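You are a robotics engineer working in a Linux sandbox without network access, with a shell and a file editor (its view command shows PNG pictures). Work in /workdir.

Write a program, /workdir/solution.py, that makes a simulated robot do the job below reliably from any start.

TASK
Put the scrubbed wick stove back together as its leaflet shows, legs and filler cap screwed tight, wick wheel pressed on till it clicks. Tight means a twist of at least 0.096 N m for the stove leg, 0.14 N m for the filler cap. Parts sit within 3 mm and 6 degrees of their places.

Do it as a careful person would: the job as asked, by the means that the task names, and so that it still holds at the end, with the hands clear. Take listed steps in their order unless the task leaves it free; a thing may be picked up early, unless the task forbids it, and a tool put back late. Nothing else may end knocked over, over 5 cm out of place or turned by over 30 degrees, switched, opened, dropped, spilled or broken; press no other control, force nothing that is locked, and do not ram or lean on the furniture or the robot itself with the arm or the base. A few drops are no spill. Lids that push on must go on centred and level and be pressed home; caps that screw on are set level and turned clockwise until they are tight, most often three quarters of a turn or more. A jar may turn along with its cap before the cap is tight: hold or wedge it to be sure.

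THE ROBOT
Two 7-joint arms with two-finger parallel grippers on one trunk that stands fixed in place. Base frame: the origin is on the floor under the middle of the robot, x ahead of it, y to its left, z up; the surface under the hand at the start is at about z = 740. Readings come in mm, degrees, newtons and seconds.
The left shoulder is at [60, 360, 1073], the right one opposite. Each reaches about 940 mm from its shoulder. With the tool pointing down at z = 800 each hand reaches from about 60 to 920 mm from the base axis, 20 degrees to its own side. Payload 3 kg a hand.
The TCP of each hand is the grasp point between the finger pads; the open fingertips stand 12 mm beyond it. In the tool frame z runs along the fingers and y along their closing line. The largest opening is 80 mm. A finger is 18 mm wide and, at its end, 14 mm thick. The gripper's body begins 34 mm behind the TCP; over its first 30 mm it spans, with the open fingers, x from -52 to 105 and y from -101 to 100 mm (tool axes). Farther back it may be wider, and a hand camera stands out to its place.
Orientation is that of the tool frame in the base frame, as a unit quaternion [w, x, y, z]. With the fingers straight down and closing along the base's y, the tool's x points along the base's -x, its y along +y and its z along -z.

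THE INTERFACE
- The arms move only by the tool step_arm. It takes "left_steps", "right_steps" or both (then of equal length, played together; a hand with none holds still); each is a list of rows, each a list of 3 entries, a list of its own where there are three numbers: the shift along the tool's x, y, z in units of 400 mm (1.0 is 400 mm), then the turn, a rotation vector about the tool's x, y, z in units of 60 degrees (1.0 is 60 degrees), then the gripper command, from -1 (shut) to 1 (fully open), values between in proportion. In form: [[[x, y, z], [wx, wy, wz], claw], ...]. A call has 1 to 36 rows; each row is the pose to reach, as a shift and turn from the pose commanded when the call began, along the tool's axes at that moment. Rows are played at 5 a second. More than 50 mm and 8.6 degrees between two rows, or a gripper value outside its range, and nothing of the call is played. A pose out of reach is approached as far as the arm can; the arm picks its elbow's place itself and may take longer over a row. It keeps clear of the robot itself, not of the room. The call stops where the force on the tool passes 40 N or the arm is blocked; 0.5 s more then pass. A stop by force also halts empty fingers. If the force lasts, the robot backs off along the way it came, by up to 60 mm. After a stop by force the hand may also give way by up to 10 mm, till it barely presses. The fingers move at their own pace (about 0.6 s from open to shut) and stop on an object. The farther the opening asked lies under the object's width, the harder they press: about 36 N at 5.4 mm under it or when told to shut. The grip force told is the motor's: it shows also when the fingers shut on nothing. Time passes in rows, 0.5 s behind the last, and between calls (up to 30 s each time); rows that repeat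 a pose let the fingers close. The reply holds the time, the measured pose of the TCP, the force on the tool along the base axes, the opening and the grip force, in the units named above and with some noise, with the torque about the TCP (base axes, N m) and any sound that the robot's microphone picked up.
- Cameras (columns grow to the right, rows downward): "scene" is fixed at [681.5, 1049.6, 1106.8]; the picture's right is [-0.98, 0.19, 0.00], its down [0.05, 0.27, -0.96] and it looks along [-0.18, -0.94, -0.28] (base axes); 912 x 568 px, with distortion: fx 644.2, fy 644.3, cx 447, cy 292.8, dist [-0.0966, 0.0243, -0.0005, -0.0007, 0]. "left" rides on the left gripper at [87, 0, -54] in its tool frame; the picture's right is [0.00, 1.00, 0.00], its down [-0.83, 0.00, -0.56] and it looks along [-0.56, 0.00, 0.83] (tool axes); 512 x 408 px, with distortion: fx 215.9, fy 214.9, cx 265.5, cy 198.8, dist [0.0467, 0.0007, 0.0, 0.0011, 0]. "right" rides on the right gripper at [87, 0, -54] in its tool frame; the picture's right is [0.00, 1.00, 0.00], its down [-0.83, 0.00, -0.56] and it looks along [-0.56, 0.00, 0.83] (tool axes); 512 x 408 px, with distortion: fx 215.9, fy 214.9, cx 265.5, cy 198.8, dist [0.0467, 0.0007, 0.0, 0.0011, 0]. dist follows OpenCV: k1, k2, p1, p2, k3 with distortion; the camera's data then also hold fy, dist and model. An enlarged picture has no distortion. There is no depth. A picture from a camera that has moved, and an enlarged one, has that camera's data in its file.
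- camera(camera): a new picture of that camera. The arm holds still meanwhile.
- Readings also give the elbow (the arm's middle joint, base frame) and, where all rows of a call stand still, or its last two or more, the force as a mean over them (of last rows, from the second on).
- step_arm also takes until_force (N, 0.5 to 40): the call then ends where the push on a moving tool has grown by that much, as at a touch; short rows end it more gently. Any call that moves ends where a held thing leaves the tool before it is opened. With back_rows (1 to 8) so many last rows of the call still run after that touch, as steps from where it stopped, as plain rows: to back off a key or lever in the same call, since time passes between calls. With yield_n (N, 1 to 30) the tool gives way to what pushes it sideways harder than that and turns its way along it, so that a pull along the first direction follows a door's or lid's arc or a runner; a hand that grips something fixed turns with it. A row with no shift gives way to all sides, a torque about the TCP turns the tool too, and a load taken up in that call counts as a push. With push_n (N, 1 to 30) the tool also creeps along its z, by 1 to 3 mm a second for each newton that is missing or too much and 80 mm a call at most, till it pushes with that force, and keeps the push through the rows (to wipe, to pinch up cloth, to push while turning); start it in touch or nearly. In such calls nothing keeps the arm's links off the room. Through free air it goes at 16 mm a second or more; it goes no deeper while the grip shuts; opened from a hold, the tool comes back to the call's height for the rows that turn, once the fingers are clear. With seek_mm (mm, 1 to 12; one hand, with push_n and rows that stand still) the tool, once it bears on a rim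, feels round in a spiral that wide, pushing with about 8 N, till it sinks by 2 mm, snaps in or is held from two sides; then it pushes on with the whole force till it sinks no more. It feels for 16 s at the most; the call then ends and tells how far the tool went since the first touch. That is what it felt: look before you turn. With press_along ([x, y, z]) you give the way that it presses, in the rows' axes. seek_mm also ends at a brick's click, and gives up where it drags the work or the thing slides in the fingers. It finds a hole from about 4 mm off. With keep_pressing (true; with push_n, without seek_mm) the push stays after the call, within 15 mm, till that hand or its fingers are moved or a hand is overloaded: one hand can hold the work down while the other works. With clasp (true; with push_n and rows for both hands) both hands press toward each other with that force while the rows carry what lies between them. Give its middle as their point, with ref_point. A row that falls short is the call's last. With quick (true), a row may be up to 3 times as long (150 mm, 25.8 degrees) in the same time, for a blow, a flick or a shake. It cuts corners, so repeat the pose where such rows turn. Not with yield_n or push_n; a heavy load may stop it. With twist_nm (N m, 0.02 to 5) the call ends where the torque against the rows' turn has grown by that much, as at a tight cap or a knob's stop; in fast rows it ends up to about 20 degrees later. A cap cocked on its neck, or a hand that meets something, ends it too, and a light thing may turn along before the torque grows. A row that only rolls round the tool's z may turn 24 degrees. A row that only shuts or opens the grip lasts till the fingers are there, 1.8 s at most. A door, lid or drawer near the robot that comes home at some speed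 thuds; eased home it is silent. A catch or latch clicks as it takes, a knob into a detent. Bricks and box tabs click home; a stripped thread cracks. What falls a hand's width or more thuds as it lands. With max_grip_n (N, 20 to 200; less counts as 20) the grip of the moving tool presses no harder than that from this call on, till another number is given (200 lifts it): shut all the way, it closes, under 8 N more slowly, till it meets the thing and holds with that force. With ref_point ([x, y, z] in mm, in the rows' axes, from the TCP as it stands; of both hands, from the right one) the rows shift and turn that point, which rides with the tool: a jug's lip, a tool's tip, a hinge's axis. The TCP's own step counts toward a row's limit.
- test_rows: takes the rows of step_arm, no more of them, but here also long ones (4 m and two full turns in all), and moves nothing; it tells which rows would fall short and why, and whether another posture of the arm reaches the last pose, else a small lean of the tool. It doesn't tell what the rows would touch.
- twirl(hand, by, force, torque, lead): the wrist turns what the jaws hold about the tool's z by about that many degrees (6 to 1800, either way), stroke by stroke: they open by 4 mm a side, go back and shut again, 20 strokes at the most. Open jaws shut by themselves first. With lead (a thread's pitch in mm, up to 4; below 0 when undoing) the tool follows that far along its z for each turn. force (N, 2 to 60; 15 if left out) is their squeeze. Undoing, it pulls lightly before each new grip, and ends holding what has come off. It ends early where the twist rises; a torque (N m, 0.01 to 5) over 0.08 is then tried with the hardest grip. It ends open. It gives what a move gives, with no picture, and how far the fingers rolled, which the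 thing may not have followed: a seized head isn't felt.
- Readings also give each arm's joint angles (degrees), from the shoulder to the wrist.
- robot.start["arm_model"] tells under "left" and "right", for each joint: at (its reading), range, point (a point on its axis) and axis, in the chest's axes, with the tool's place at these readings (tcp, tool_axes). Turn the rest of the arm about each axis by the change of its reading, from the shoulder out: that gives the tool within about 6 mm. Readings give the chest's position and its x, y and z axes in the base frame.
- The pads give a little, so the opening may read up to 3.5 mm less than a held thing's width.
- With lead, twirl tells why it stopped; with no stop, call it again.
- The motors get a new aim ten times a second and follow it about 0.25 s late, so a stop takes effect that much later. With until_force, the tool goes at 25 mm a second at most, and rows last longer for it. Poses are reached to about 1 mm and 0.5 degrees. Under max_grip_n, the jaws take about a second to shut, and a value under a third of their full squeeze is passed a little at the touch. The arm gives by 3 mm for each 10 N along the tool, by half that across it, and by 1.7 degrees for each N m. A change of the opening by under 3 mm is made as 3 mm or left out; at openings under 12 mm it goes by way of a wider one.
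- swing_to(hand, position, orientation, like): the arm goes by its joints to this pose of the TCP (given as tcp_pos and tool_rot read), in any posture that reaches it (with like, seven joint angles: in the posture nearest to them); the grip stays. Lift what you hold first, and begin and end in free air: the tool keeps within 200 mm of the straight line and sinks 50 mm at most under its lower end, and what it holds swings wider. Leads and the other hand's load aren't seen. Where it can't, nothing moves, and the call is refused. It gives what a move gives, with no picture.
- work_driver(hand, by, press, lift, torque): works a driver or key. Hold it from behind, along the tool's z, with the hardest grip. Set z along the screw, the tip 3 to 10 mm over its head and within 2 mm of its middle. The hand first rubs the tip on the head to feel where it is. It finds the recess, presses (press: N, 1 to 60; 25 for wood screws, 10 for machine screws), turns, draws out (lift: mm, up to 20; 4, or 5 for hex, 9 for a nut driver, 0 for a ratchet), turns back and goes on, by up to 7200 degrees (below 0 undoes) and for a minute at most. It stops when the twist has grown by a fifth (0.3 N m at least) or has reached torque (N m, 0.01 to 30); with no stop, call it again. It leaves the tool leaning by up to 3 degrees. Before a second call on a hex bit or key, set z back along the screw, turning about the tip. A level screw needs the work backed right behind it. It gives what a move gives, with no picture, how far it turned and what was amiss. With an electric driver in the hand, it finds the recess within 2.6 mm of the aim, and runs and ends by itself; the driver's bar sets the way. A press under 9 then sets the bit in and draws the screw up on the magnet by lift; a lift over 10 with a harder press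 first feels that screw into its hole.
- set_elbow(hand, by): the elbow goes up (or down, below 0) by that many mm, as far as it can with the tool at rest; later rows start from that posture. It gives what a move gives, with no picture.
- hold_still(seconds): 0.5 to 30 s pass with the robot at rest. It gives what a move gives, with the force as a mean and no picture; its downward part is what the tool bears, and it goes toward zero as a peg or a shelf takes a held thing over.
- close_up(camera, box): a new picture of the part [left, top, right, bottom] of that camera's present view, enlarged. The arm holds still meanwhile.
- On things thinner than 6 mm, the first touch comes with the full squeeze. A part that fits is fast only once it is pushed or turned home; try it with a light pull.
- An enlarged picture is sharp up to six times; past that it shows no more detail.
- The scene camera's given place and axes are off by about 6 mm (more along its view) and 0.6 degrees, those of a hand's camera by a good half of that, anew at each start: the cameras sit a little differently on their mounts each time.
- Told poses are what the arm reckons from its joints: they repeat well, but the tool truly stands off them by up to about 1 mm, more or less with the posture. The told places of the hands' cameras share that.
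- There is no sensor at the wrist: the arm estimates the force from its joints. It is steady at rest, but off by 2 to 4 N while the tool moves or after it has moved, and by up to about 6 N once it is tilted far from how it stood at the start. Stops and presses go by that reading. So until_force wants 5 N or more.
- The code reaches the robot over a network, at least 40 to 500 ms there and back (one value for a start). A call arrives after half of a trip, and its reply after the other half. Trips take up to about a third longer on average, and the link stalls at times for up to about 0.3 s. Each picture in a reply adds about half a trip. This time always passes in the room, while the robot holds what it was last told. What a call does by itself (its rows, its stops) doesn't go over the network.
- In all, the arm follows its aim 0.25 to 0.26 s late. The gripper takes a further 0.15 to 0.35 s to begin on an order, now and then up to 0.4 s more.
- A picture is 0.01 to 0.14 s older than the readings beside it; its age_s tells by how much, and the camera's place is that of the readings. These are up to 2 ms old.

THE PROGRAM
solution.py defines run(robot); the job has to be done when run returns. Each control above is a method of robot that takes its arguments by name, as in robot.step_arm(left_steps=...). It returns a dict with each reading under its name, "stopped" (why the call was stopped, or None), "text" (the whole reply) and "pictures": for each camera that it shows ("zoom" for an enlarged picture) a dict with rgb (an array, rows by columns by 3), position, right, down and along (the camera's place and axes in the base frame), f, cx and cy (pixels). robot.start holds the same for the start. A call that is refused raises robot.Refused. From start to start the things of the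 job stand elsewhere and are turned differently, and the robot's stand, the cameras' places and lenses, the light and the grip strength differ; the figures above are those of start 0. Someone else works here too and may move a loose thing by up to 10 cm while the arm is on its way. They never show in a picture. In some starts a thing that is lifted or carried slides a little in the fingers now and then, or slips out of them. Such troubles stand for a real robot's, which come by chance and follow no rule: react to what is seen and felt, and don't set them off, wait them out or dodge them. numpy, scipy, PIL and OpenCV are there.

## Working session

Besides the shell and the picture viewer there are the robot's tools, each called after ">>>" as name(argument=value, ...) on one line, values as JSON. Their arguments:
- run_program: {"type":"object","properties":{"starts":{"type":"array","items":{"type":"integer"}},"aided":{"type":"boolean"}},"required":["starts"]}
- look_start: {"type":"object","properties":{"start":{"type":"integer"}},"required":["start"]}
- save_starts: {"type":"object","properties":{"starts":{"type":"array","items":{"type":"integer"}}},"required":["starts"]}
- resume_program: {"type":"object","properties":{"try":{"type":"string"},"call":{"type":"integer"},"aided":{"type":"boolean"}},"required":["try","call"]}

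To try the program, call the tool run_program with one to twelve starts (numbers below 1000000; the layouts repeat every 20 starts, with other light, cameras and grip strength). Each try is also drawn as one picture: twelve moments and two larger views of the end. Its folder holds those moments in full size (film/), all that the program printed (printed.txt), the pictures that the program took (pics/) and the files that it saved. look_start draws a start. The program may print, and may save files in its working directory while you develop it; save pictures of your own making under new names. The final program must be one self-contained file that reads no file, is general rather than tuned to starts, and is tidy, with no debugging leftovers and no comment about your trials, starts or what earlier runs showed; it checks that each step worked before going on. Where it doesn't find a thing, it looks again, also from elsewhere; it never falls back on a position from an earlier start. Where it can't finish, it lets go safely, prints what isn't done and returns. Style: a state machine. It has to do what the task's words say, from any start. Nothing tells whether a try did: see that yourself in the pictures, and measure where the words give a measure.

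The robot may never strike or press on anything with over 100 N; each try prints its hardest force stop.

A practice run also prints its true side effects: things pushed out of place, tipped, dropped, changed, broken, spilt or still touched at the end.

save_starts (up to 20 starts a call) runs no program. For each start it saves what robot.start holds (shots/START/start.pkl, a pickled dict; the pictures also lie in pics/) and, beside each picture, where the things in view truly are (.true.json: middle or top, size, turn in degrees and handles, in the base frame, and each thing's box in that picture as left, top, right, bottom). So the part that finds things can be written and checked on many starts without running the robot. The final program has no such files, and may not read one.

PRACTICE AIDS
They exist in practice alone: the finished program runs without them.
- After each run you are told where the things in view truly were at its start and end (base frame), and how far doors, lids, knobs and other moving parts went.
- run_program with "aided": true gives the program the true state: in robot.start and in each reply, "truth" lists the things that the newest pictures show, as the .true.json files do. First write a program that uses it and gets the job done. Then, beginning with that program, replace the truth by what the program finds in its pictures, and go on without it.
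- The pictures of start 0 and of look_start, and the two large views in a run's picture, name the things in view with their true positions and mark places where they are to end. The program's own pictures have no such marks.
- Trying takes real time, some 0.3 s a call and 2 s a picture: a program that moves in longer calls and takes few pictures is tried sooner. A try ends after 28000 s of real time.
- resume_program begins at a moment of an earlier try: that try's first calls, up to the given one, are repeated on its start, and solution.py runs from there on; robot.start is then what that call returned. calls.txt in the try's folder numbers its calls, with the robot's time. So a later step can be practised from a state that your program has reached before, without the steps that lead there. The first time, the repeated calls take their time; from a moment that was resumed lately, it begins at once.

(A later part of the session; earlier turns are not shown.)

>>> run_program(starts=[123,128,102,104,106,109,110,112,115,119])

```text
start 123: the program ran to its end; ended at 2198 s after 881 calls; force stops 0; side effects: none; picture: runs/019_start123/film.png
truly, at the start (base frame, mm): brass wick holder middle [373.0, 123.0, 770.0], turned 14.0 degrees; brass wick holder middle [317.0, 218.0, 746.0], turned 94.0 degrees; brass wick holder middle [365.0, 223.0, 770.0], turned -147.0 degrees; brass wick holder middle [353.0, 166.0, 770.0], turned 52.0 degrees; brass wick holder middle [326.0, 120.0, 760.0], turned 171.0 degrees; brass wick holder middle [358.0, 397.0, 760.0], turned 98.0 degrees; wick trough middle [362.0, -291.0, 762.0], turned 165.0 degrees; narrow flame sleeve middle [623.0, -52.0, 785.0], turned -144.0 degrees; wide flame sleeve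 middle [642.0, 84.0, 786.0], turned 174.0 degrees; chimney jacket middle [648.0, -220.0, 798.0], turned 70.0 degrees; flame spreader middle [416.0, -503.0, 760.0], turned 21.0 degrees; stove top plate middle [599.0, 265.0, 757.0], turned -90.0 degrees; pot stand middle [648.0, -467.0, 765.0], turned 45.0 degrees; fuel strainer middle [488.0, -504.0, 751.0], turned -94.0 degrees; stove leg middle [395.0, 250.0, 823.0], turned -90.0 degrees; stove leg middle [395.0, 300.0, 823.0], turned -90.0 degrees
truly, at the end (base frame, mm): brass wick holder middle [488.0, -72.0, 822.0], turned 13.0 degrees; brass wick holder middle [456.0, -17.0, 822.0], turned 87.0 degrees; brass wick holder middle [456.0, -91.0, 822.0], turned 51.0 degrees; brass wick holder middle [488.0, -36.0, 822.0], turned 170.0 degrees; wick trough middle [456.0, -54.0, 834.0], turned 150.0 degrees; narrow flame sleeve middle [456.0, -54.0, 861.0], turned -115.0 degrees; wide flame sleeve middle [455.0, -53.0, 862.0], turned 175.0 degrees; chimney jacket middle [455.0, -53.0, 874.0], turned 74.0 degrees; flame spreader middle [456.0, -53.0, 901.0], turned 113.0 degrees; stove top plate middle [455.0, -53.0, 945.0], turned -90.0 degrees; pot stand middle [456.0, -54.0, 956.0], turned -30.0 degrees; stove leg middle [546.0, -55.0, 875.0], turned -87.0 degrees; stove leg middle [410.0, -132.0, 875.0], turned -81.0 degrees; stove leg middle [411.0, 24.0, 875.0], turned -87.0 degrees; filler cap middle [373.0, -53.0, 820.0], turned 99.0 degrees; wick wheel middle [497.0, -127.0, 816.0], turned -134.0 degrees
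pick: the wick holder has moved
pick: stopped in row 1 (right hand): the held thing left the tool; the commanded pose is now the measured one

start 128: the program ran to its end; ended at 1610 s after 633 calls; force stops 0; side effects: none; picture: runs/019_start128/film.png
truly, at the start (base frame, mm): brass wick holder middle [478.0, 210.0, 770.0], turned 72.0 degrees; brass wick holder middle [379.0, 319.0, 760.0], turned -173.0 degrees; brass wick holder middle [554.0, 133.0, 770.0], turned 49.0 degrees; brass wick holder middle [406.0, 144.0, 770.0], turned -42.0 degrees; brass wick holder middle [405.0, 261.0, 770.0], turned -145.0 degrees; brass wick holder middle [440.0, 409.0, 746.0], turned 180.0 degrees; wick trough middle [475.0, -255.0, 762.0], turned -90.0 degrees; narrow flame sleeve middle [762.0, -65.0, 783.0], turned 117.0 degrees; wide flame sleeve middle [678.0, 73.0, 786.0], turned -90.0 degrees; chimney jacket middle [675.0, -200.0, 798.0], turned -90.0 degrees; flame spreader middle [377.0, -493.0, 759.0], turned -6.0 degrees; stove top plate middle [632.0, 267.0, 757.0], turned -90.0 degrees; pot stand middle [701.0, -436.0, 766.0], turned -58.0 degrees; fuel strainer middle [513.0, -508.0, 751.0], turned 172.0 degrees; stove leg middle [445.0, 250.0, 823.0], turned -90.0 degrees; stove leg middle [445.0, 300.0, 823.0], turned -90.0 degrees
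truly, at the end (base frame, mm): brass wick holder middle [503.0, -17.0, 822.0], turned 70.0 degrees; brass wick holder middle [471.0, -36.0, 822.0], turned -149.0 degrees; brass wick holder middle [504.0, -91.0, 822.0], turned 49.0 degrees; brass wick holder middle [536.0, -72.0, 822.0], turned -39.0 degrees; brass wick holder middle [472.0, -74.0, 822.0], turned -61.0 degrees; brass wick holder middle [536.0, -35.0, 822.0], turned -62.0 degrees; wick trough middle [504.0, -54.0, 834.0], turned -149.0 degrees; narrow flame sleeve middle [504.0, -54.0, 861.0], turned 42.0 degrees; wide flame sleeve middle [504.0, -55.0, 862.0], turned -90.0 degrees; chimney jacket middle [504.0, -54.0, 874.0], turned -90.0 degrees; flame spreader middle [505.0, -54.0, 901.0], turned 2.0 degrees; stove top plate middle [504.0, -54.0, 945.0], turned -89.0 degrees; pot stand middle [505.0, -54.0, 956.0], turned -89.0 degrees; stove leg middle [460.0, -133.0, 875.0], turned -85.0 degrees; stove leg middle [594.0, -53.0, 875.0], turned -85.0 degrees; stove leg middle [457.0, 23.0, 875.0], turned -76.0 degrees

start 102: the program ran to its end; ended at 1680 s after 661 calls; force stops 0; side effects: none; picture: runs/019_start102/film.png
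truly, at the start (base frame, mm): brass wick holder middle [417.0, 129.0, 770.0], turned 83.0 degrees; brass wick holder middle [446.0, 70.0, 770.0], turned 176.0 degrees; brass wick holder middle [365.0, 119.0, 746.0], turned -91.0 degrees; brass wick holder middle [501.0, 312.0, 770.0], turned -124.0 degrees; brass wick holder middle [394.0, 209.0, 770.0], turned -47.0 degrees; brass wick holder middle [379.0, 37.0, 760.0], turned -141.0 degrees; wick trough middle [475.0, -255.0, 762.0], turned -90.0 degrees; narrow flame sleeve middle [744.0, -85.0, 785.0], turned 25.0 degrees; wide flame sleeve middle [723.0, 88.0, 786.0], turned 77.0 degrees; chimney jacket middle [675.0, -200.0, 798.0], turned -90.0 degrees; flame spreader middle [400.0, -438.0, 762.0], turned 149.0 degrees; stove top plate middle [639.0, 284.0, 757.0], turned -179.0 degrees; pot stand middle [672.0, -434.0, 766.0], turned -9.0 degrees; fuel strainer middle [429.0, -508.0, 751.0], turned -73.0 degrees; stove leg middle [445.0, 250.0, 823.0], turned -90.0 degrees; stove leg middle [445.0, 300.0, 823.0], turned -90.0 degrees
truly, at the end (base frame, mm): brass wick holder middle [472.0, -74.0, 822.0], turned 86.0 degrees; brass wick holder middle [536.0, -37.0, 822.0], turned 179.0 degrees; brass wick holder middle [536.0, -74.0, 822.0], turned -55.0 degrees; brass wick holder middle [504.0, -19.0, 822.0], turned -124.0 degrees; brass wick holder middle [472.0, -37.0, 822.0], turned -37.0 degrees; brass wick holder middle [505.0, -93.0, 822.0], turned -143.0 degrees; wick trough middle [504.0, -56.0, 834.0], turned -89.0 degrees; narrow flame sleeve middle [505.0, -56.0, 861.0], turned 26.0 degrees; wide flame sleeve middle [504.0, -56.0, 862.0], turned 58.0 degrees; chimney jacket middle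 [505.0, -56.0, 874.0], turned -80.0 degrees; flame spreader middle [505.0, -56.0, 901.0], turned 172.0 degrees; stove top plate middle [505.0, -56.0, 945.0], turned 150.0 degrees; pot stand middle [506.0, -55.0, 956.0], turned -29.0 degrees; stove leg middle [460.0, -134.0, 875.0], turned -80.0 degrees; stove leg middle [594.0, -54.0, 875.0], turned -83.0 degrees; stove leg middle [458.0, 22.0, 875.0], turned -78.0 degrees

start 104: the program ran to its end; ended at 1721 s after 701 calls; force stops 0; side effects: none; picture: runs/019_start104/film.png
truly, at the start (base frame, mm): brass wick holder middle [530.0, 187.0, 770.0], turned 39.0 degrees; brass wick holder middle [582.0, 188.0, 770.0], turned 168.0 degrees; brass wick holder middle [493.0, 210.0, 770.0], turned -90.0 degrees; brass wick holder middle [475.0, 95.0, 760.0], turned -142.0 degrees; brass wick holder middle [607.0, 114.0, 770.0], turned -136.0 degrees; brass wick holder middle [510.0, 240.0, 770.0], turned -138.0 degrees; wick trough middle [575.0, -255.0, 762.0], turned -90.0 degrees; narrow flame sleeve middle [768.0, -94.0, 785.0], turned 176.0 degrees; wide flame sleeve middle [793.0, 75.0, 786.0], turned 134.0 degrees; chimney jacket middle [775.0, -200.0, 798.0], turned -90.0 degrees; flame spreader middle [612.0, -378.0, 762.0], turned 156.0 degrees; stove top plate middle [754.0, 301.0, 757.0], turned -77.0 degrees; pot stand middle [799.0, -405.0, 766.0], turned -71.0 degrees; fuel strainer middle [480.0, -335.0, 751.0], turned -75.0 degrees; stove leg middle [545.0, 250.0, 823.0], turned -90.0 degrees; stove leg middle [545.0, 300.0, 823.0], turned -90.0 degrees
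truly, at the end (base frame, mm): brass wick holder middle [571.0, -74.0, 822.0], turned 29.0 degrees; brass wick holder middle [635.0, -38.0, 822.0], turned 167.0 degrees; brass wick holder middle [603.0, -93.0, 822.0], turned -124.0 degrees; brass wick holder middle [571.0, -37.0, 822.0], turned -141.0 degrees; brass wick holder middle [604.0, -19.0, 822.0], turned -135.0 degrees; brass wick holder middle [635.0, -74.0, 822.0], turned -83.0 degrees; wick trough middle [602.0, -56.0, 834.0], turned -91.0 degrees; narrow flame sleeve middle [602.0, -56.0, 861.0], turned 92.0 degrees; wide flame sleeve middle [602.0, -55.0, 862.0], turned 136.0 degrees; chimney jacket middle [601.0, -55.0, 874.0], turned -91.0 degrees; flame spreader middle [602.0, -55.0, 901.0], turned 157.0 degrees; stove top plate middle [602.0, -55.0, 945.0], turned -90.0 degrees; pot stand middle [603.0, -55.0, 956.0], turned -91.0 degrees; stove leg middle [559.0, 23.0, 875.0], turned -84.0 degrees; stove leg middle [558.0, -133.0, 875.0], turned -85.0 degrees; stove leg middle [693.0, -57.0, 875.0], turned -88.0 degrees
seat: the right hand met something
the narrow sleeve is 3.2 mm and 2 degrees off
the narrow sleeve is 3.6 mm and 3 degrees off

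start 106: the program ran to its end; ended at 1670 s after 675 calls; force stops 0; side effects: none; picture: runs/019_start106/film.png
truly, at the start (base frame, mm): brass wick holder middle [494.0, 214.0, 770.0], turned 9.0 degrees; brass wick holder middle [482.0, 417.0, 770.0], turned 174.0 degrees; brass wick holder middle [510.0, 168.0, 770.0], turned 139.0 degrees; brass wick holder middle [415.0, 252.0, 770.0], turned 166.0 degrees; brass wick holder middle [481.0, 304.0, 770.0], turned -11.0 degrees; brass wick holder middle [380.0, 219.0, 760.0], turned -5.0 degrees; wick trough middle [446.0, -205.0, 762.0], turned 18.0 degrees; narrow flame sleeve middle [743.0, -37.0, 785.0], turned 12.0 degrees; wide flame sleeve middle [714.0, 123.0, 786.0], turned 46.0 degrees; chimney jacket middle [675.0, -150.0, 798.0], turned -90.0 degrees; flame spreader middle [495.0, -382.0, 762.0], turned 171.0 degrees; stove top plate middle [615.0, 416.0, 757.0], turned -89.0 degrees; pot stand middle [642.0, -422.0, 766.0], turned -87.0 degrees; fuel strainer middle [580.0, -191.0, 761.0], turned -117.0 degrees; stove leg middle [445.0, 300.0, 823.0], turned -90.0 degrees; stove leg middle [445.0, 350.0, 823.0], turned -90.0 degrees
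truly, at the end (base frame, mm): brass wick holder middle [503.0, -42.0, 822.0], turned 13.0 degrees; brass wick holder middle [471.0, 13.0, 822.0], turned 150.0 degrees; brass wick holder middle [535.0, -24.0, 822.0], turned 139.0 degrees; brass wick holder middle [471.0, -24.0, 822.0], turned 172.0 degrees; brass wick holder middle [503.0, 32.0, 822.0], turned -13.0 degrees; brass wick holder middle [535.0, 13.0, 822.0], turned -6.0 degrees; wick trough middle [502.0, -5.0, 834.0], turned -30.0 degrees; narrow flame sleeve middle [503.0, -5.0, 861.0], turned -11.0 degrees; wide flame sleeve middle [502.0, -6.0, 862.0], turned 73.0 degrees; chimney jacket middle [502.0, -5.0, 874.0], turned -93.0 degrees; flame spreader middle [503.0, -5.0, 901.0], turned 168.0 degrees; stove top plate middle [504.0, -5.0, 945.0], turned -89.0 degrees; pot stand middle [502.0, -5.0, 956.0], turned -90.0 degrees; stove leg middle [593.0, -5.0, 875.0], turned -88.0 degrees; stove leg middle [458.0, -84.0, 875.0], turned -88.0 degrees; stove leg middle [457.0, 72.0, 875.0], turned -82.0 degrees
the narrow sleeve is 3.7 mm and 3 degrees off

start 109: the program ran to its end; ended at 2521 s after 869 calls; force stops 0; side effects: none; picture: runs/019_start109/film.png
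truly, at the start (base frame, mm): brass wick holder middle [409.0, 206.0, 770.0], turned -119.0 degrees; brass wick holder middle [475.0, 416.0, 770.0], turned -103.0 degrees; brass wick holder middle [483.0, 162.0, 770.0], turned 154.0 degrees; brass wick holder middle [493.0, 318.0, 770.0], turned -14.0 degrees; brass wick holder middle [517.0, 155.0, 770.0], turned -134.0 degrees; brass wick holder middle [362.0, 118.0, 746.0], turned 91.0 degrees; wick trough middle [463.0, -216.0, 762.0], turned -2.0 degrees; narrow flame sleeve middle [687.0, -35.0, 785.0], turned 27.0 degrees; wide flame sleeve middle [708.0, 143.0, 786.0], turned -92.0 degrees; chimney jacket middle [703.0, -151.0, 798.0], turned -5.0 degrees; flame spreader middle [403.0, -335.0, 762.0], turned -12.0 degrees; stove top plate middle [692.0, 368.0, 757.0], turned -177.0 degrees; pot stand middle [695.0, -426.0, 765.0], turned -122.0 degrees; fuel strainer middle [473.0, -318.0, 761.0], turned -87.0 degrees; stove leg middle [445.0, 300.0, 823.0], turned -90.0 degrees; stove leg middle [445.0, 350.0, 823.0], turned -90.0 degrees
truly, at the end (base frame, mm): brass wick holder middle [481.0, 15.0, 822.0], turned -98.0 degrees; brass wick holder middle [547.0, -18.0, 822.0], turned 159.0 degrees; brass wick holder middle [512.0, 36.0, 822.0], turned -9.0 degrees; brass wick holder middle [516.0, -38.0, 822.0], turned -132.0 degrees; brass wick holder middle [545.0, 19.0, 822.0], turned 29.0 degrees; wick trough middle [515.0, -1.0, 834.0], turned 33.0 degrees; narrow flame sleeve middle [515.0, -2.0, 861.0], turned 30.0 degrees; wide flame sleeve middle [515.0, -1.0, 862.0], turned -90.0 degrees; chimney jacket middle [515.0, -1.0, 874.0], turned -5.0 degrees; flame spreader middle [515.0,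 -2.0, 901.0], turned -2.0 degrees; stove top plate middle [514.0, -1.0, 945.0], turned 154.0 degrees; pot stand middle [515.0, 0.0, 956.0], turned -146.0 degrees; stove leg middle [473.0, -81.0, 875.0], turned -82.0 degrees; stove leg middle [464.0, 74.0, 875.0], turned -82.0 degrees; stove leg middle [604.0, 4.0, 875.0], turned -94.0 degrees; filler cap middle [431.0, -6.0, 820.0], turned -150.0 degrees
pick: the filler cap has moved
the leg is 3.1 mm and 0 degrees off
pick: the leg does not come off
carry: the left arm fell short
locate: the leg is not where it was

start 110: the program ran to its end; ended at 1650 s after 652 calls; force stops 0; side effects: none; picture: runs/019_start110/film.png
truly, at the start (base frame, mm): brass wick holder middle [545.0, 506.0, 746.0], turned 0.0 degrees; brass wick holder middle [427.0, 317.0, 760.0], turned -110.0 degrees; brass wick holder middle [545.0, 299.0, 770.0], turned -96.0 degrees; brass wick holder middle [540.0, 328.0, 770.0], turned -47.0 degrees; brass wick holder middle [446.0, 195.0, 770.0], turned -33.0 degrees; brass wick holder middle [428.0, 427.0, 760.0], turned 65.0 degrees; wick trough middle [525.0, -155.0, 762.0], turned -90.0 degrees; narrow flame sleeve middle [789.0, 48.0, 785.0], turned 173.0 degrees; wide flame sleeve middle [728.0, 173.0, 786.0], turned -90.0 degrees; chimney jacket middle [725.0, -100.0, 798.0], turned -90.0 degrees; flame spreader middle [530.0, -300.0, 762.0], turned -87.0 degrees; stove top plate middle [702.0, 360.0, 757.0], turned 100.0 degrees; pot stand middle [788.0, -311.0, 766.0], turned 37.0 degrees; fuel strainer middle [456.0, -406.0, 751.0], turned 162.0 degrees; stove leg middle [495.0, 350.0, 823.0], turned -90.0 degrees; stove leg middle [495.0,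 400.0, 823.0], turned -90.0 degrees
truly, at the end (base frame, mm): brass wick holder middle [586.0, 64.0, 822.0], turned 174.0 degrees; brass wick holder middle [554.0, 82.0, 822.0], turned -111.0 degrees; brass wick holder middle [587.0, 27.0, 822.0], turned -95.0 degrees; brass wick holder middle [523.0, 26.0, 822.0], turned -44.0 degrees; brass wick holder middle [555.0, 8.0, 822.0], turned -30.0 degrees; brass wick holder middle [522.0, 63.0, 822.0], turned 73.0 degrees; wick trough middle [554.0, 44.0, 834.0], turned -149.0 degrees; narrow flame sleeve middle [554.0, 43.0, 861.0], turned -157.0 degrees; wide flame sleeve middle [554.0, 43.0, 862.0], turned -98.0 degrees; chimney jacket middle [554.0, 44.0, 874.0], turned -91.0 degrees; flame spreader middle [554.0, 44.0, 901.0], turned -87.0 degrees; stove top plate middle [555.0, 44.0, 945.0], turned 151.0 degrees; pot stand middle [555.0, 44.0, 956.0], turned 31.0 degrees; stove leg middle [644.0, 46.0, 875.0], turned -86.0 degrees; stove leg middle [510.0, -34.0, 875.0], turned -84.0 degrees; stove leg middle [508.0, 122.0, 875.0], turned -82.0 degrees

start 112: the program ran to its end; ended at 1896 s after 774 calls; force stops 0; side effects: none; picture: runs/019_start112/film.png
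truly, at the start (base frame, mm): brass wick holder middle [395.0, 263.0, 770.0], turned 60.0 degrees; brass wick holder middle [405.0, 331.0, 770.0], turned 39.0 degrees; brass wick holder middle [498.0, 245.0, 770.0], turned -26.0 degrees; brass wick holder middle [405.0, 158.0, 770.0], turned 117.0 degrees; brass wick holder middle [507.0, 170.0, 770.0], turned -128.0 degrees; brass wick holder middle [463.0, 238.0, 770.0], turned -168.0 degrees; wick trough middle [475.0, -205.0, 762.0], turned -90.0 degrees; narrow flame sleeve middle [727.0, -34.0, 785.0], turned 116.0 degrees; wide flame sleeve middle [729.0, 125.0, 786.0], turned 67.0 degrees; chimney jacket middle [675.0, -150.0, 798.0], turned -90.0 degrees; flame spreader middle [383.0, -330.0, 760.0], turned 36.0 degrees; stove top plate middle [632.0, 317.0, 757.0], turned -90.0 degrees; pot stand middle [686.0, -406.0, 766.0], turned 27.0 degrees; fuel strainer middle [385.0, -464.0, 750.0], turned 0.0 degrees; stove leg middle [445.0, 300.0, 823.0], turned -90.0 degrees; stove leg middle [445.0, 350.0, 823.0], turned -90.0 degrees
truly, at the end (base frame, mm): brass wick holder middle [473.0, -22.0, 822.0], turned 81.0 degrees; brass wick holder middle [536.0, 15.0, 822.0], turned -17.0 degrees; brass wick holder middle [536.0, -22.0, 822.0], turned 115.0 degrees; brass wick holder middle [505.0, -41.0, 822.0], turned -127.0 degrees; brass wick holder middle [504.0, 33.0, 822.0], turned -174.0 degrees; wick trough middle [505.0, -4.0, 834.0], turned -90.0 degrees; narrow flame sleeve middle [505.0, -4.0, 861.0], turned 117.0 degrees; wide flame sleeve middle [505.0, -3.0, 862.0], turned 66.0 degrees; chimney jacket middle [505.0, -3.0, 874.0], turned -93.0 degrees; flame spreader middle [504.0, -3.0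, 901.0], turned 30.0 degrees; stove top plate middle [505.0, -3.0, 945.0], turned -89.0 degrees; pot stand middle [505.0, -4.0, 956.0], turned 30.0 degrees; stove leg middle [594.0, -4.0, 875.0], turned -80.0 degrees; stove leg middle [459.0, -82.0, 875.0], turned -86.0 degrees; stove leg middle [459.0, 74.0, 875.0], turned -94.0 degrees; filler cap middle [421.0, -4.0, 820.0], turned 49.0 degrees
carry: stopped in row 5 (left hand): the held thing left the tool; the commanded pose is now the measured one
seat: the top plate does not go into its place

start 115: the program ran to its end; ended at 2762 s after 1099 calls; force stops 0; side effects: none; picture: runs/019_start115/film.png
truly, at the start (base frame, mm): brass wick holder middle [497.0, 180.0, 770.0], turned 166.0 degrees; brass wick holder middle [458.0, 71.0, 770.0], turned 139.0 degrees; brass wick holder middle [352.0, 216.0, 770.0], turned -56.0 degrees; brass wick holder middle [539.0, 125.0, 770.0], turned 74.0 degrees; brass wick holder middle [365.0, 358.0, 770.0], turned -11.0 degrees; brass wick holder middle [425.0, 344.0, 770.0], turned 164.0 degrees; wick trough middle [478.0, -301.0, 762.0], turned 10.0 degrees; narrow flame sleeve middle [617.0, -75.0, 785.0], turned -40.0 degrees; wide flame sleeve middle [637.0, 92.0, 786.0], turned 93.0 degrees; chimney jacket middle [625.0, -200.0, 798.0], turned -90.0 degrees; flame spreader middle [324.0, -382.0, 758.0], turned 89.0 degrees; stove top plate middle [665.0, 319.0, 757.0], turned -155.0 degrees; pot stand middle [667.0, -441.0, 766.0], turned 175.0 degrees; fuel strainer middle [489.0, -406.0, 761.0], turned -98.0 degrees; stove leg middle [395.0, 250.0, 823.0], turned -90.0 degrees; stove leg middle [395.0, 300.0, 823.0], turned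 -90.0 degrees
truly, at the end (base frame, mm): brass wick holder middle [487.0, -36.0, 822.0], turned 164.0 degrees; brass wick holder middle [487.0, -74.0, 822.0], turned 138.0 degrees; brass wick holder middle [455.0, -92.0, 822.0], turned 77.0 degrees; brass wick holder middle [423.0, -73.0, 822.0], turned 125.0 degrees; wick trough middle [455.0, -55.0, 834.0], turned 30.0 degrees; narrow flame sleeve middle [455.0, -55.0, 861.0], turned 5.0 degrees; wide flame sleeve middle [454.0, -55.0, 862.0], turned 95.0 degrees; chimney jacket middle [455.0, -55.0, 874.0], turned -91.0 degrees; flame spreader middle [455.0, -55.0, 901.0], turned 80.0 degrees; stove top plate middle [564.0, 106.0, 785.0], turned 174.0 degrees; pot stand middle [667.0, -443.0, 765.0], turned 176.0 degrees; stove leg middle [410.0, 23.0, 875.0], turned -90.0 degrees; stove leg middle [410.0, -133.0, 875.0], turned -81.0 degrees; stove leg middle [545.0, -55.0, 875.0], turned -88.0 degrees; filler cap middle [372.0, -55.0, 820.0], turned -53.0 degrees; wick wheel middle [497.0, -128.0, 816.0], turned 68.0 degrees
carry: stopped in row 17 (left hand): the held thing left the tool; the commanded pose is now the measured one
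choose: no top plate is to be seen
choose: no top plate is to be seen
choose: no top plate is to be seen
choose: no top plate is to be seen
choose: no top plate is to be seen
choose: no top plate is to be seen
choose: no top plate is to be seen
not done: 1 x top plate
not done: 1 x pot stand

start 119: the program ran to its end; ended at 1835 s after 724 calls; force stops 0; side effects: none; picture: runs/019_start119/film.png
truly, at the start (base frame, mm): brass wick holder middle [359.0, 231.0, 770.0], turned 174.0 degrees; brass wick holder middle [333.0, 98.0, 760.0], turned -55.0 degrees; brass wick holder middle [359.0, 259.0, 770.0], turned 10.0 degrees; brass wick holder middle [317.0, 382.0, 746.0], turned -89.0 degrees; brass wick holder middle [444.0, 261.0, 770.0], turned -45.0 degrees; brass wick holder middle [496.0, 115.0, 770.0], turned 96.0 degrees; wick trough middle [425.0, -255.0, 762.0], turned -90.0 degrees; narrow flame sleeve middle [697.0, -54.0, 785.0], turned -139.0 degrees; wide flame sleeve middle [628.0, 73.0, 786.0], turned -90.0 degrees; chimney jacket middle [651.0, -201.0, 798.0], turned -157.0 degrees; flame spreader middle [363.0, -392.0, 762.0], turned 67.0 degrees; stove top plate middle [636.0, 340.0, 757.0], turned -68.0 degrees; pot stand middle [661.0, -457.0, 765.0], turned -116.0 degrees; fuel strainer middle [406.0, -505.0, 751.0], turned 157.0 degrees; stove leg middle [395.0, 250.0, 823.0], turned -90.0 degrees; stove leg middle [395.0, 300.0, 823.0], turned -90.0 degrees
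truly, at the end (base frame, mm): brass wick holder middle [486.0, -36.0, 822.0], turned -126.0 degrees; brass wick holder middle [455.0, -92.0, 822.0], turned -55.0 degrees; brass wick holder middle [422.0, -36.0, 822.0], turned -164.0 degrees; brass wick holder middle [454.0, -18.0, 822.0], turned -77.0 degrees; brass wick holder middle [423.0, -73.0, 822.0], turned -47.0 degrees; brass wick holder middle [487.0, -73.0, 822.0], turned 99.0 degrees; wick trough middle [456.0, -55.0, 834.0], turned -29.0 degrees; narrow flame sleeve middle [455.0, -55.0, 861.0], turned -130.0 degrees; wide flame sleeve middle [455.0, -55.0, 862.0], turned -90.0 degrees; chimney jacket middle [455.0, -55.0, 874.0], turned -151.0 degrees; flame spreader middle [454.0, -55.0, 901.0], turned 69.0 degrees; stove top plate middle [455.0, -55.0, 945.0], turned -90.0 degrees; pot stand middle [456.0, -55.0, 956.0], turned -89.0 degrees; stove leg middle [544.0, -54.0, 875.0], turned -86.0 degrees; stove leg middle [410.0, -133.0, 875.0], turned -92.0 degrees; stove leg middle [409.0, 23.0, 875.0], turned -84.0 degrees
```

```bash
cd /workdir; for s in 123 128 102 104 106 109 110 112 115 119; do echo "== $s $(tail -1 runs/019_start$s/log.txt)"; awk '/^\[/{st=$0} /!!!!|leant|stops so far/{print "   " st " ::" substr($0,1,150)}' runs/019_start$s/log.txt | cut -c1-210| head -12; done; grep -h "sits" runs/019*/log.txt | awk '$NF!="CHOOSE"'
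```

```text
== 123 END 2198.1 4391
   [104] #460 t1016 r2138 PICK wick holder ::  !!!! the wick holder has moved
   [110] #500 t1125 r2329 PICK wick holder ::  !!!! stopped in row 1 (right hand): the held thing left the tool; the commanded pose is now the measured one
== 128 END 1609.9 3294
== 102 END 1680.1 3491
== 104 END 1721.3 3526
   [116] #466 t1244 r2815 SEAT narrow sleeve ::  !!!! the right hand met something
== 106 END 1670.2 3596
== 109 END 2521.3 5606
   [22] #135 t259 r849 PICK filler cap ::  !!!! the filler cap has moved
   [111] #461 t1109 r2445 PICK leg ::  !!!! the leg does not come off
   [118] #519 t1504 r3596 CARRY leg ::  !!!! the left arm fell short
   [123] #531 t1528 r3642 LOCATE leg ::  !!!! the leg is not where it was
== 110 END 1649.8 3459
   [125] #485 t1308 r2965 PICK narrow sleeve ::    #491 step_arm {'until_force': 12} p[790.2, 48.3, 818.1] F[-0.5, 0.5, -0.5] w67.0 the left forearm leant on something, up to 5 N
   [125] #485 t1308 r2965 PICK narrow sleeve ::    #492 step_arm {} p[789.8, 48.0, 818.3] F[-0.1, 0.1, 2.2] w55.5 the left forearm leant on something, up to 7 N
== 112 END 1895.5 4218
   [134] #537 t1382 r3192 CARRY wide sleeve ::  !!!! stopped in row 5 (left hand): the held thing left the tool; the commanded pose is now the measured one
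   [170] #700 t1734 r3914 SEAT top plate ::  !!!! the top plate does not go into its place
== 115 END 2762.3 5221
   [161] #647 t1672 r3489 CARRY top plate ::  !!!! stopped in row 17 (left hand): the held thing left the tool; the commanded pose is now the measured one
   [164] #713 t1801 r3736 CHOOSE  ::  !!!! no top plate is to be seen
   [167] #778 t1958 r3992 CHOOSE  ::  !!!! no top plate is to be seen
   [170] #840 t2106 r4245 CHOOSE  ::  !!!! no top plate is to be seen
   [173] #905 t2264 r4509 CHOOSE  ::  !!!! no top plate is to be seen
   [176] #968 t2414 r4753 CHOOSE  ::  !!!! no top plate is to be seen
   [179] #1034 t2575 r4981 CHOOSE  ::  !!!! no top plate is to be seen
   [182] #1097 t2727 r5191 CHOOSE  ::  !!!! no top plate is to be seen
== 119 END 1834.9 3786
    sits [-2.97  1.12 74.3 ] tilt 2.3 support 0.83 PLAN
    sits [-2.95  2.11 75.71] tilt 3.0 support 0.77 PLAN
    sits [-3.23  1.84 74.84] tilt 2.8 support 0.84 PLAN
    sits [90.71  1.43 55.44] tilt 0.0 support 0.82 PLAN
```

View /workdir/runs/019_start115/film.png

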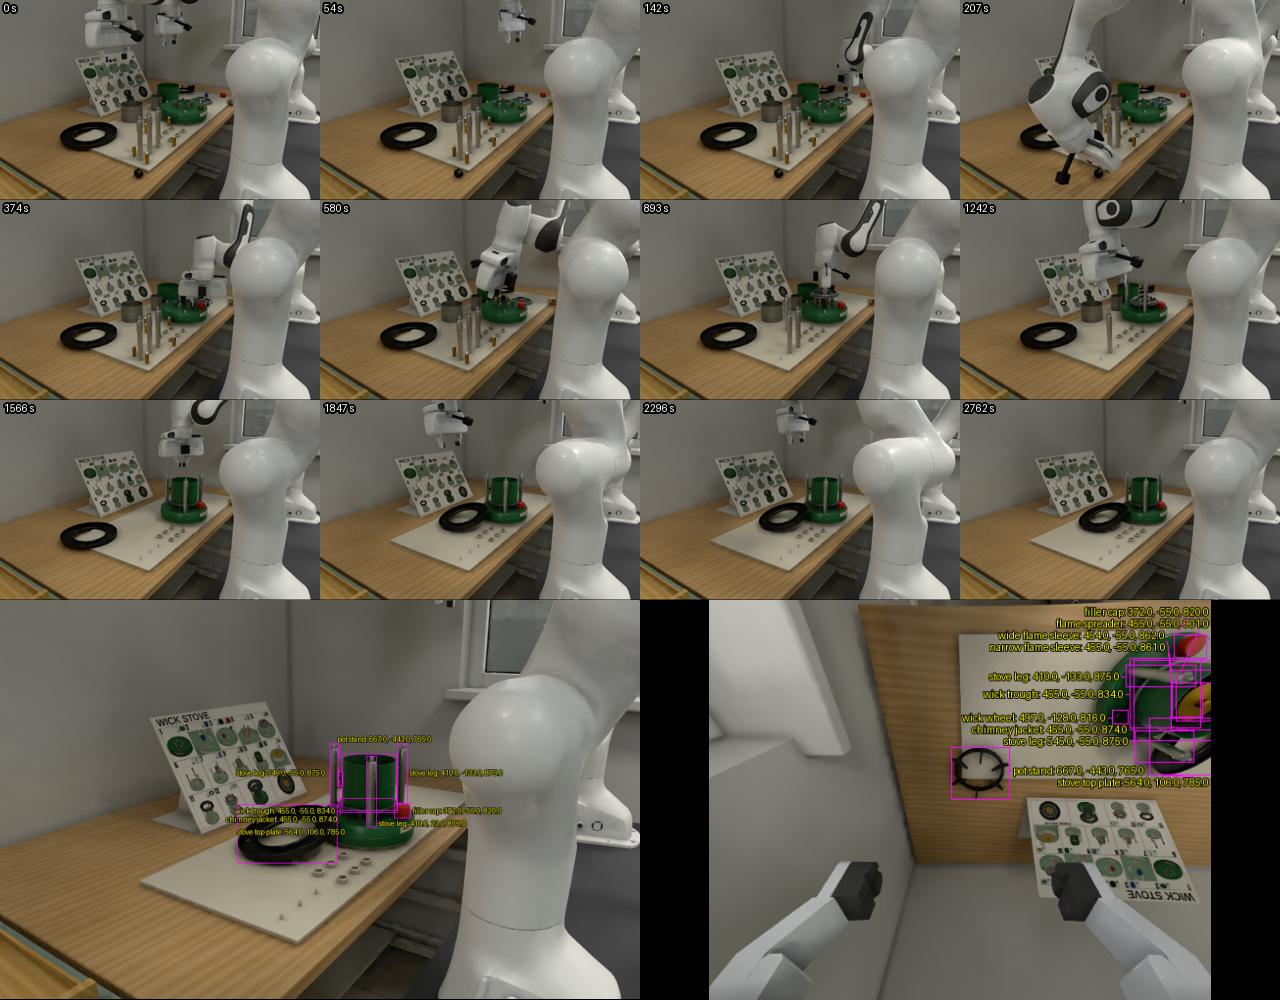

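```bash
cd /workdir; ls; wc -l src/*.py; ls runs | tail -30
```

```text
all.txt
dev
log.txt
pics
runs
shots
solution.py
src
start0
  101 src/10_geometry.py
  237 src/20_parts.py
  284 src/30_vision.py
  296 src/32_bench.py
   55 src/35_kinematics.py
  163 src/40_arm.py
  220 src/50_plan.py
  470 src/60_job.py
 1826 total
014_start27
014_start28
014_start30
014_start32
014_start35
014_start39
015_start0
015_start4
016_start0
016_start4
017_start0
017_start3
017_start5
017_start8
018_start100
018_start101
018_start103
018_start105
018_start107
018_start108
019_start102
019_start104
019_start106
019_start109
019_start110
019_start112
019_start115
019_start119
019_start123
019_start128
```

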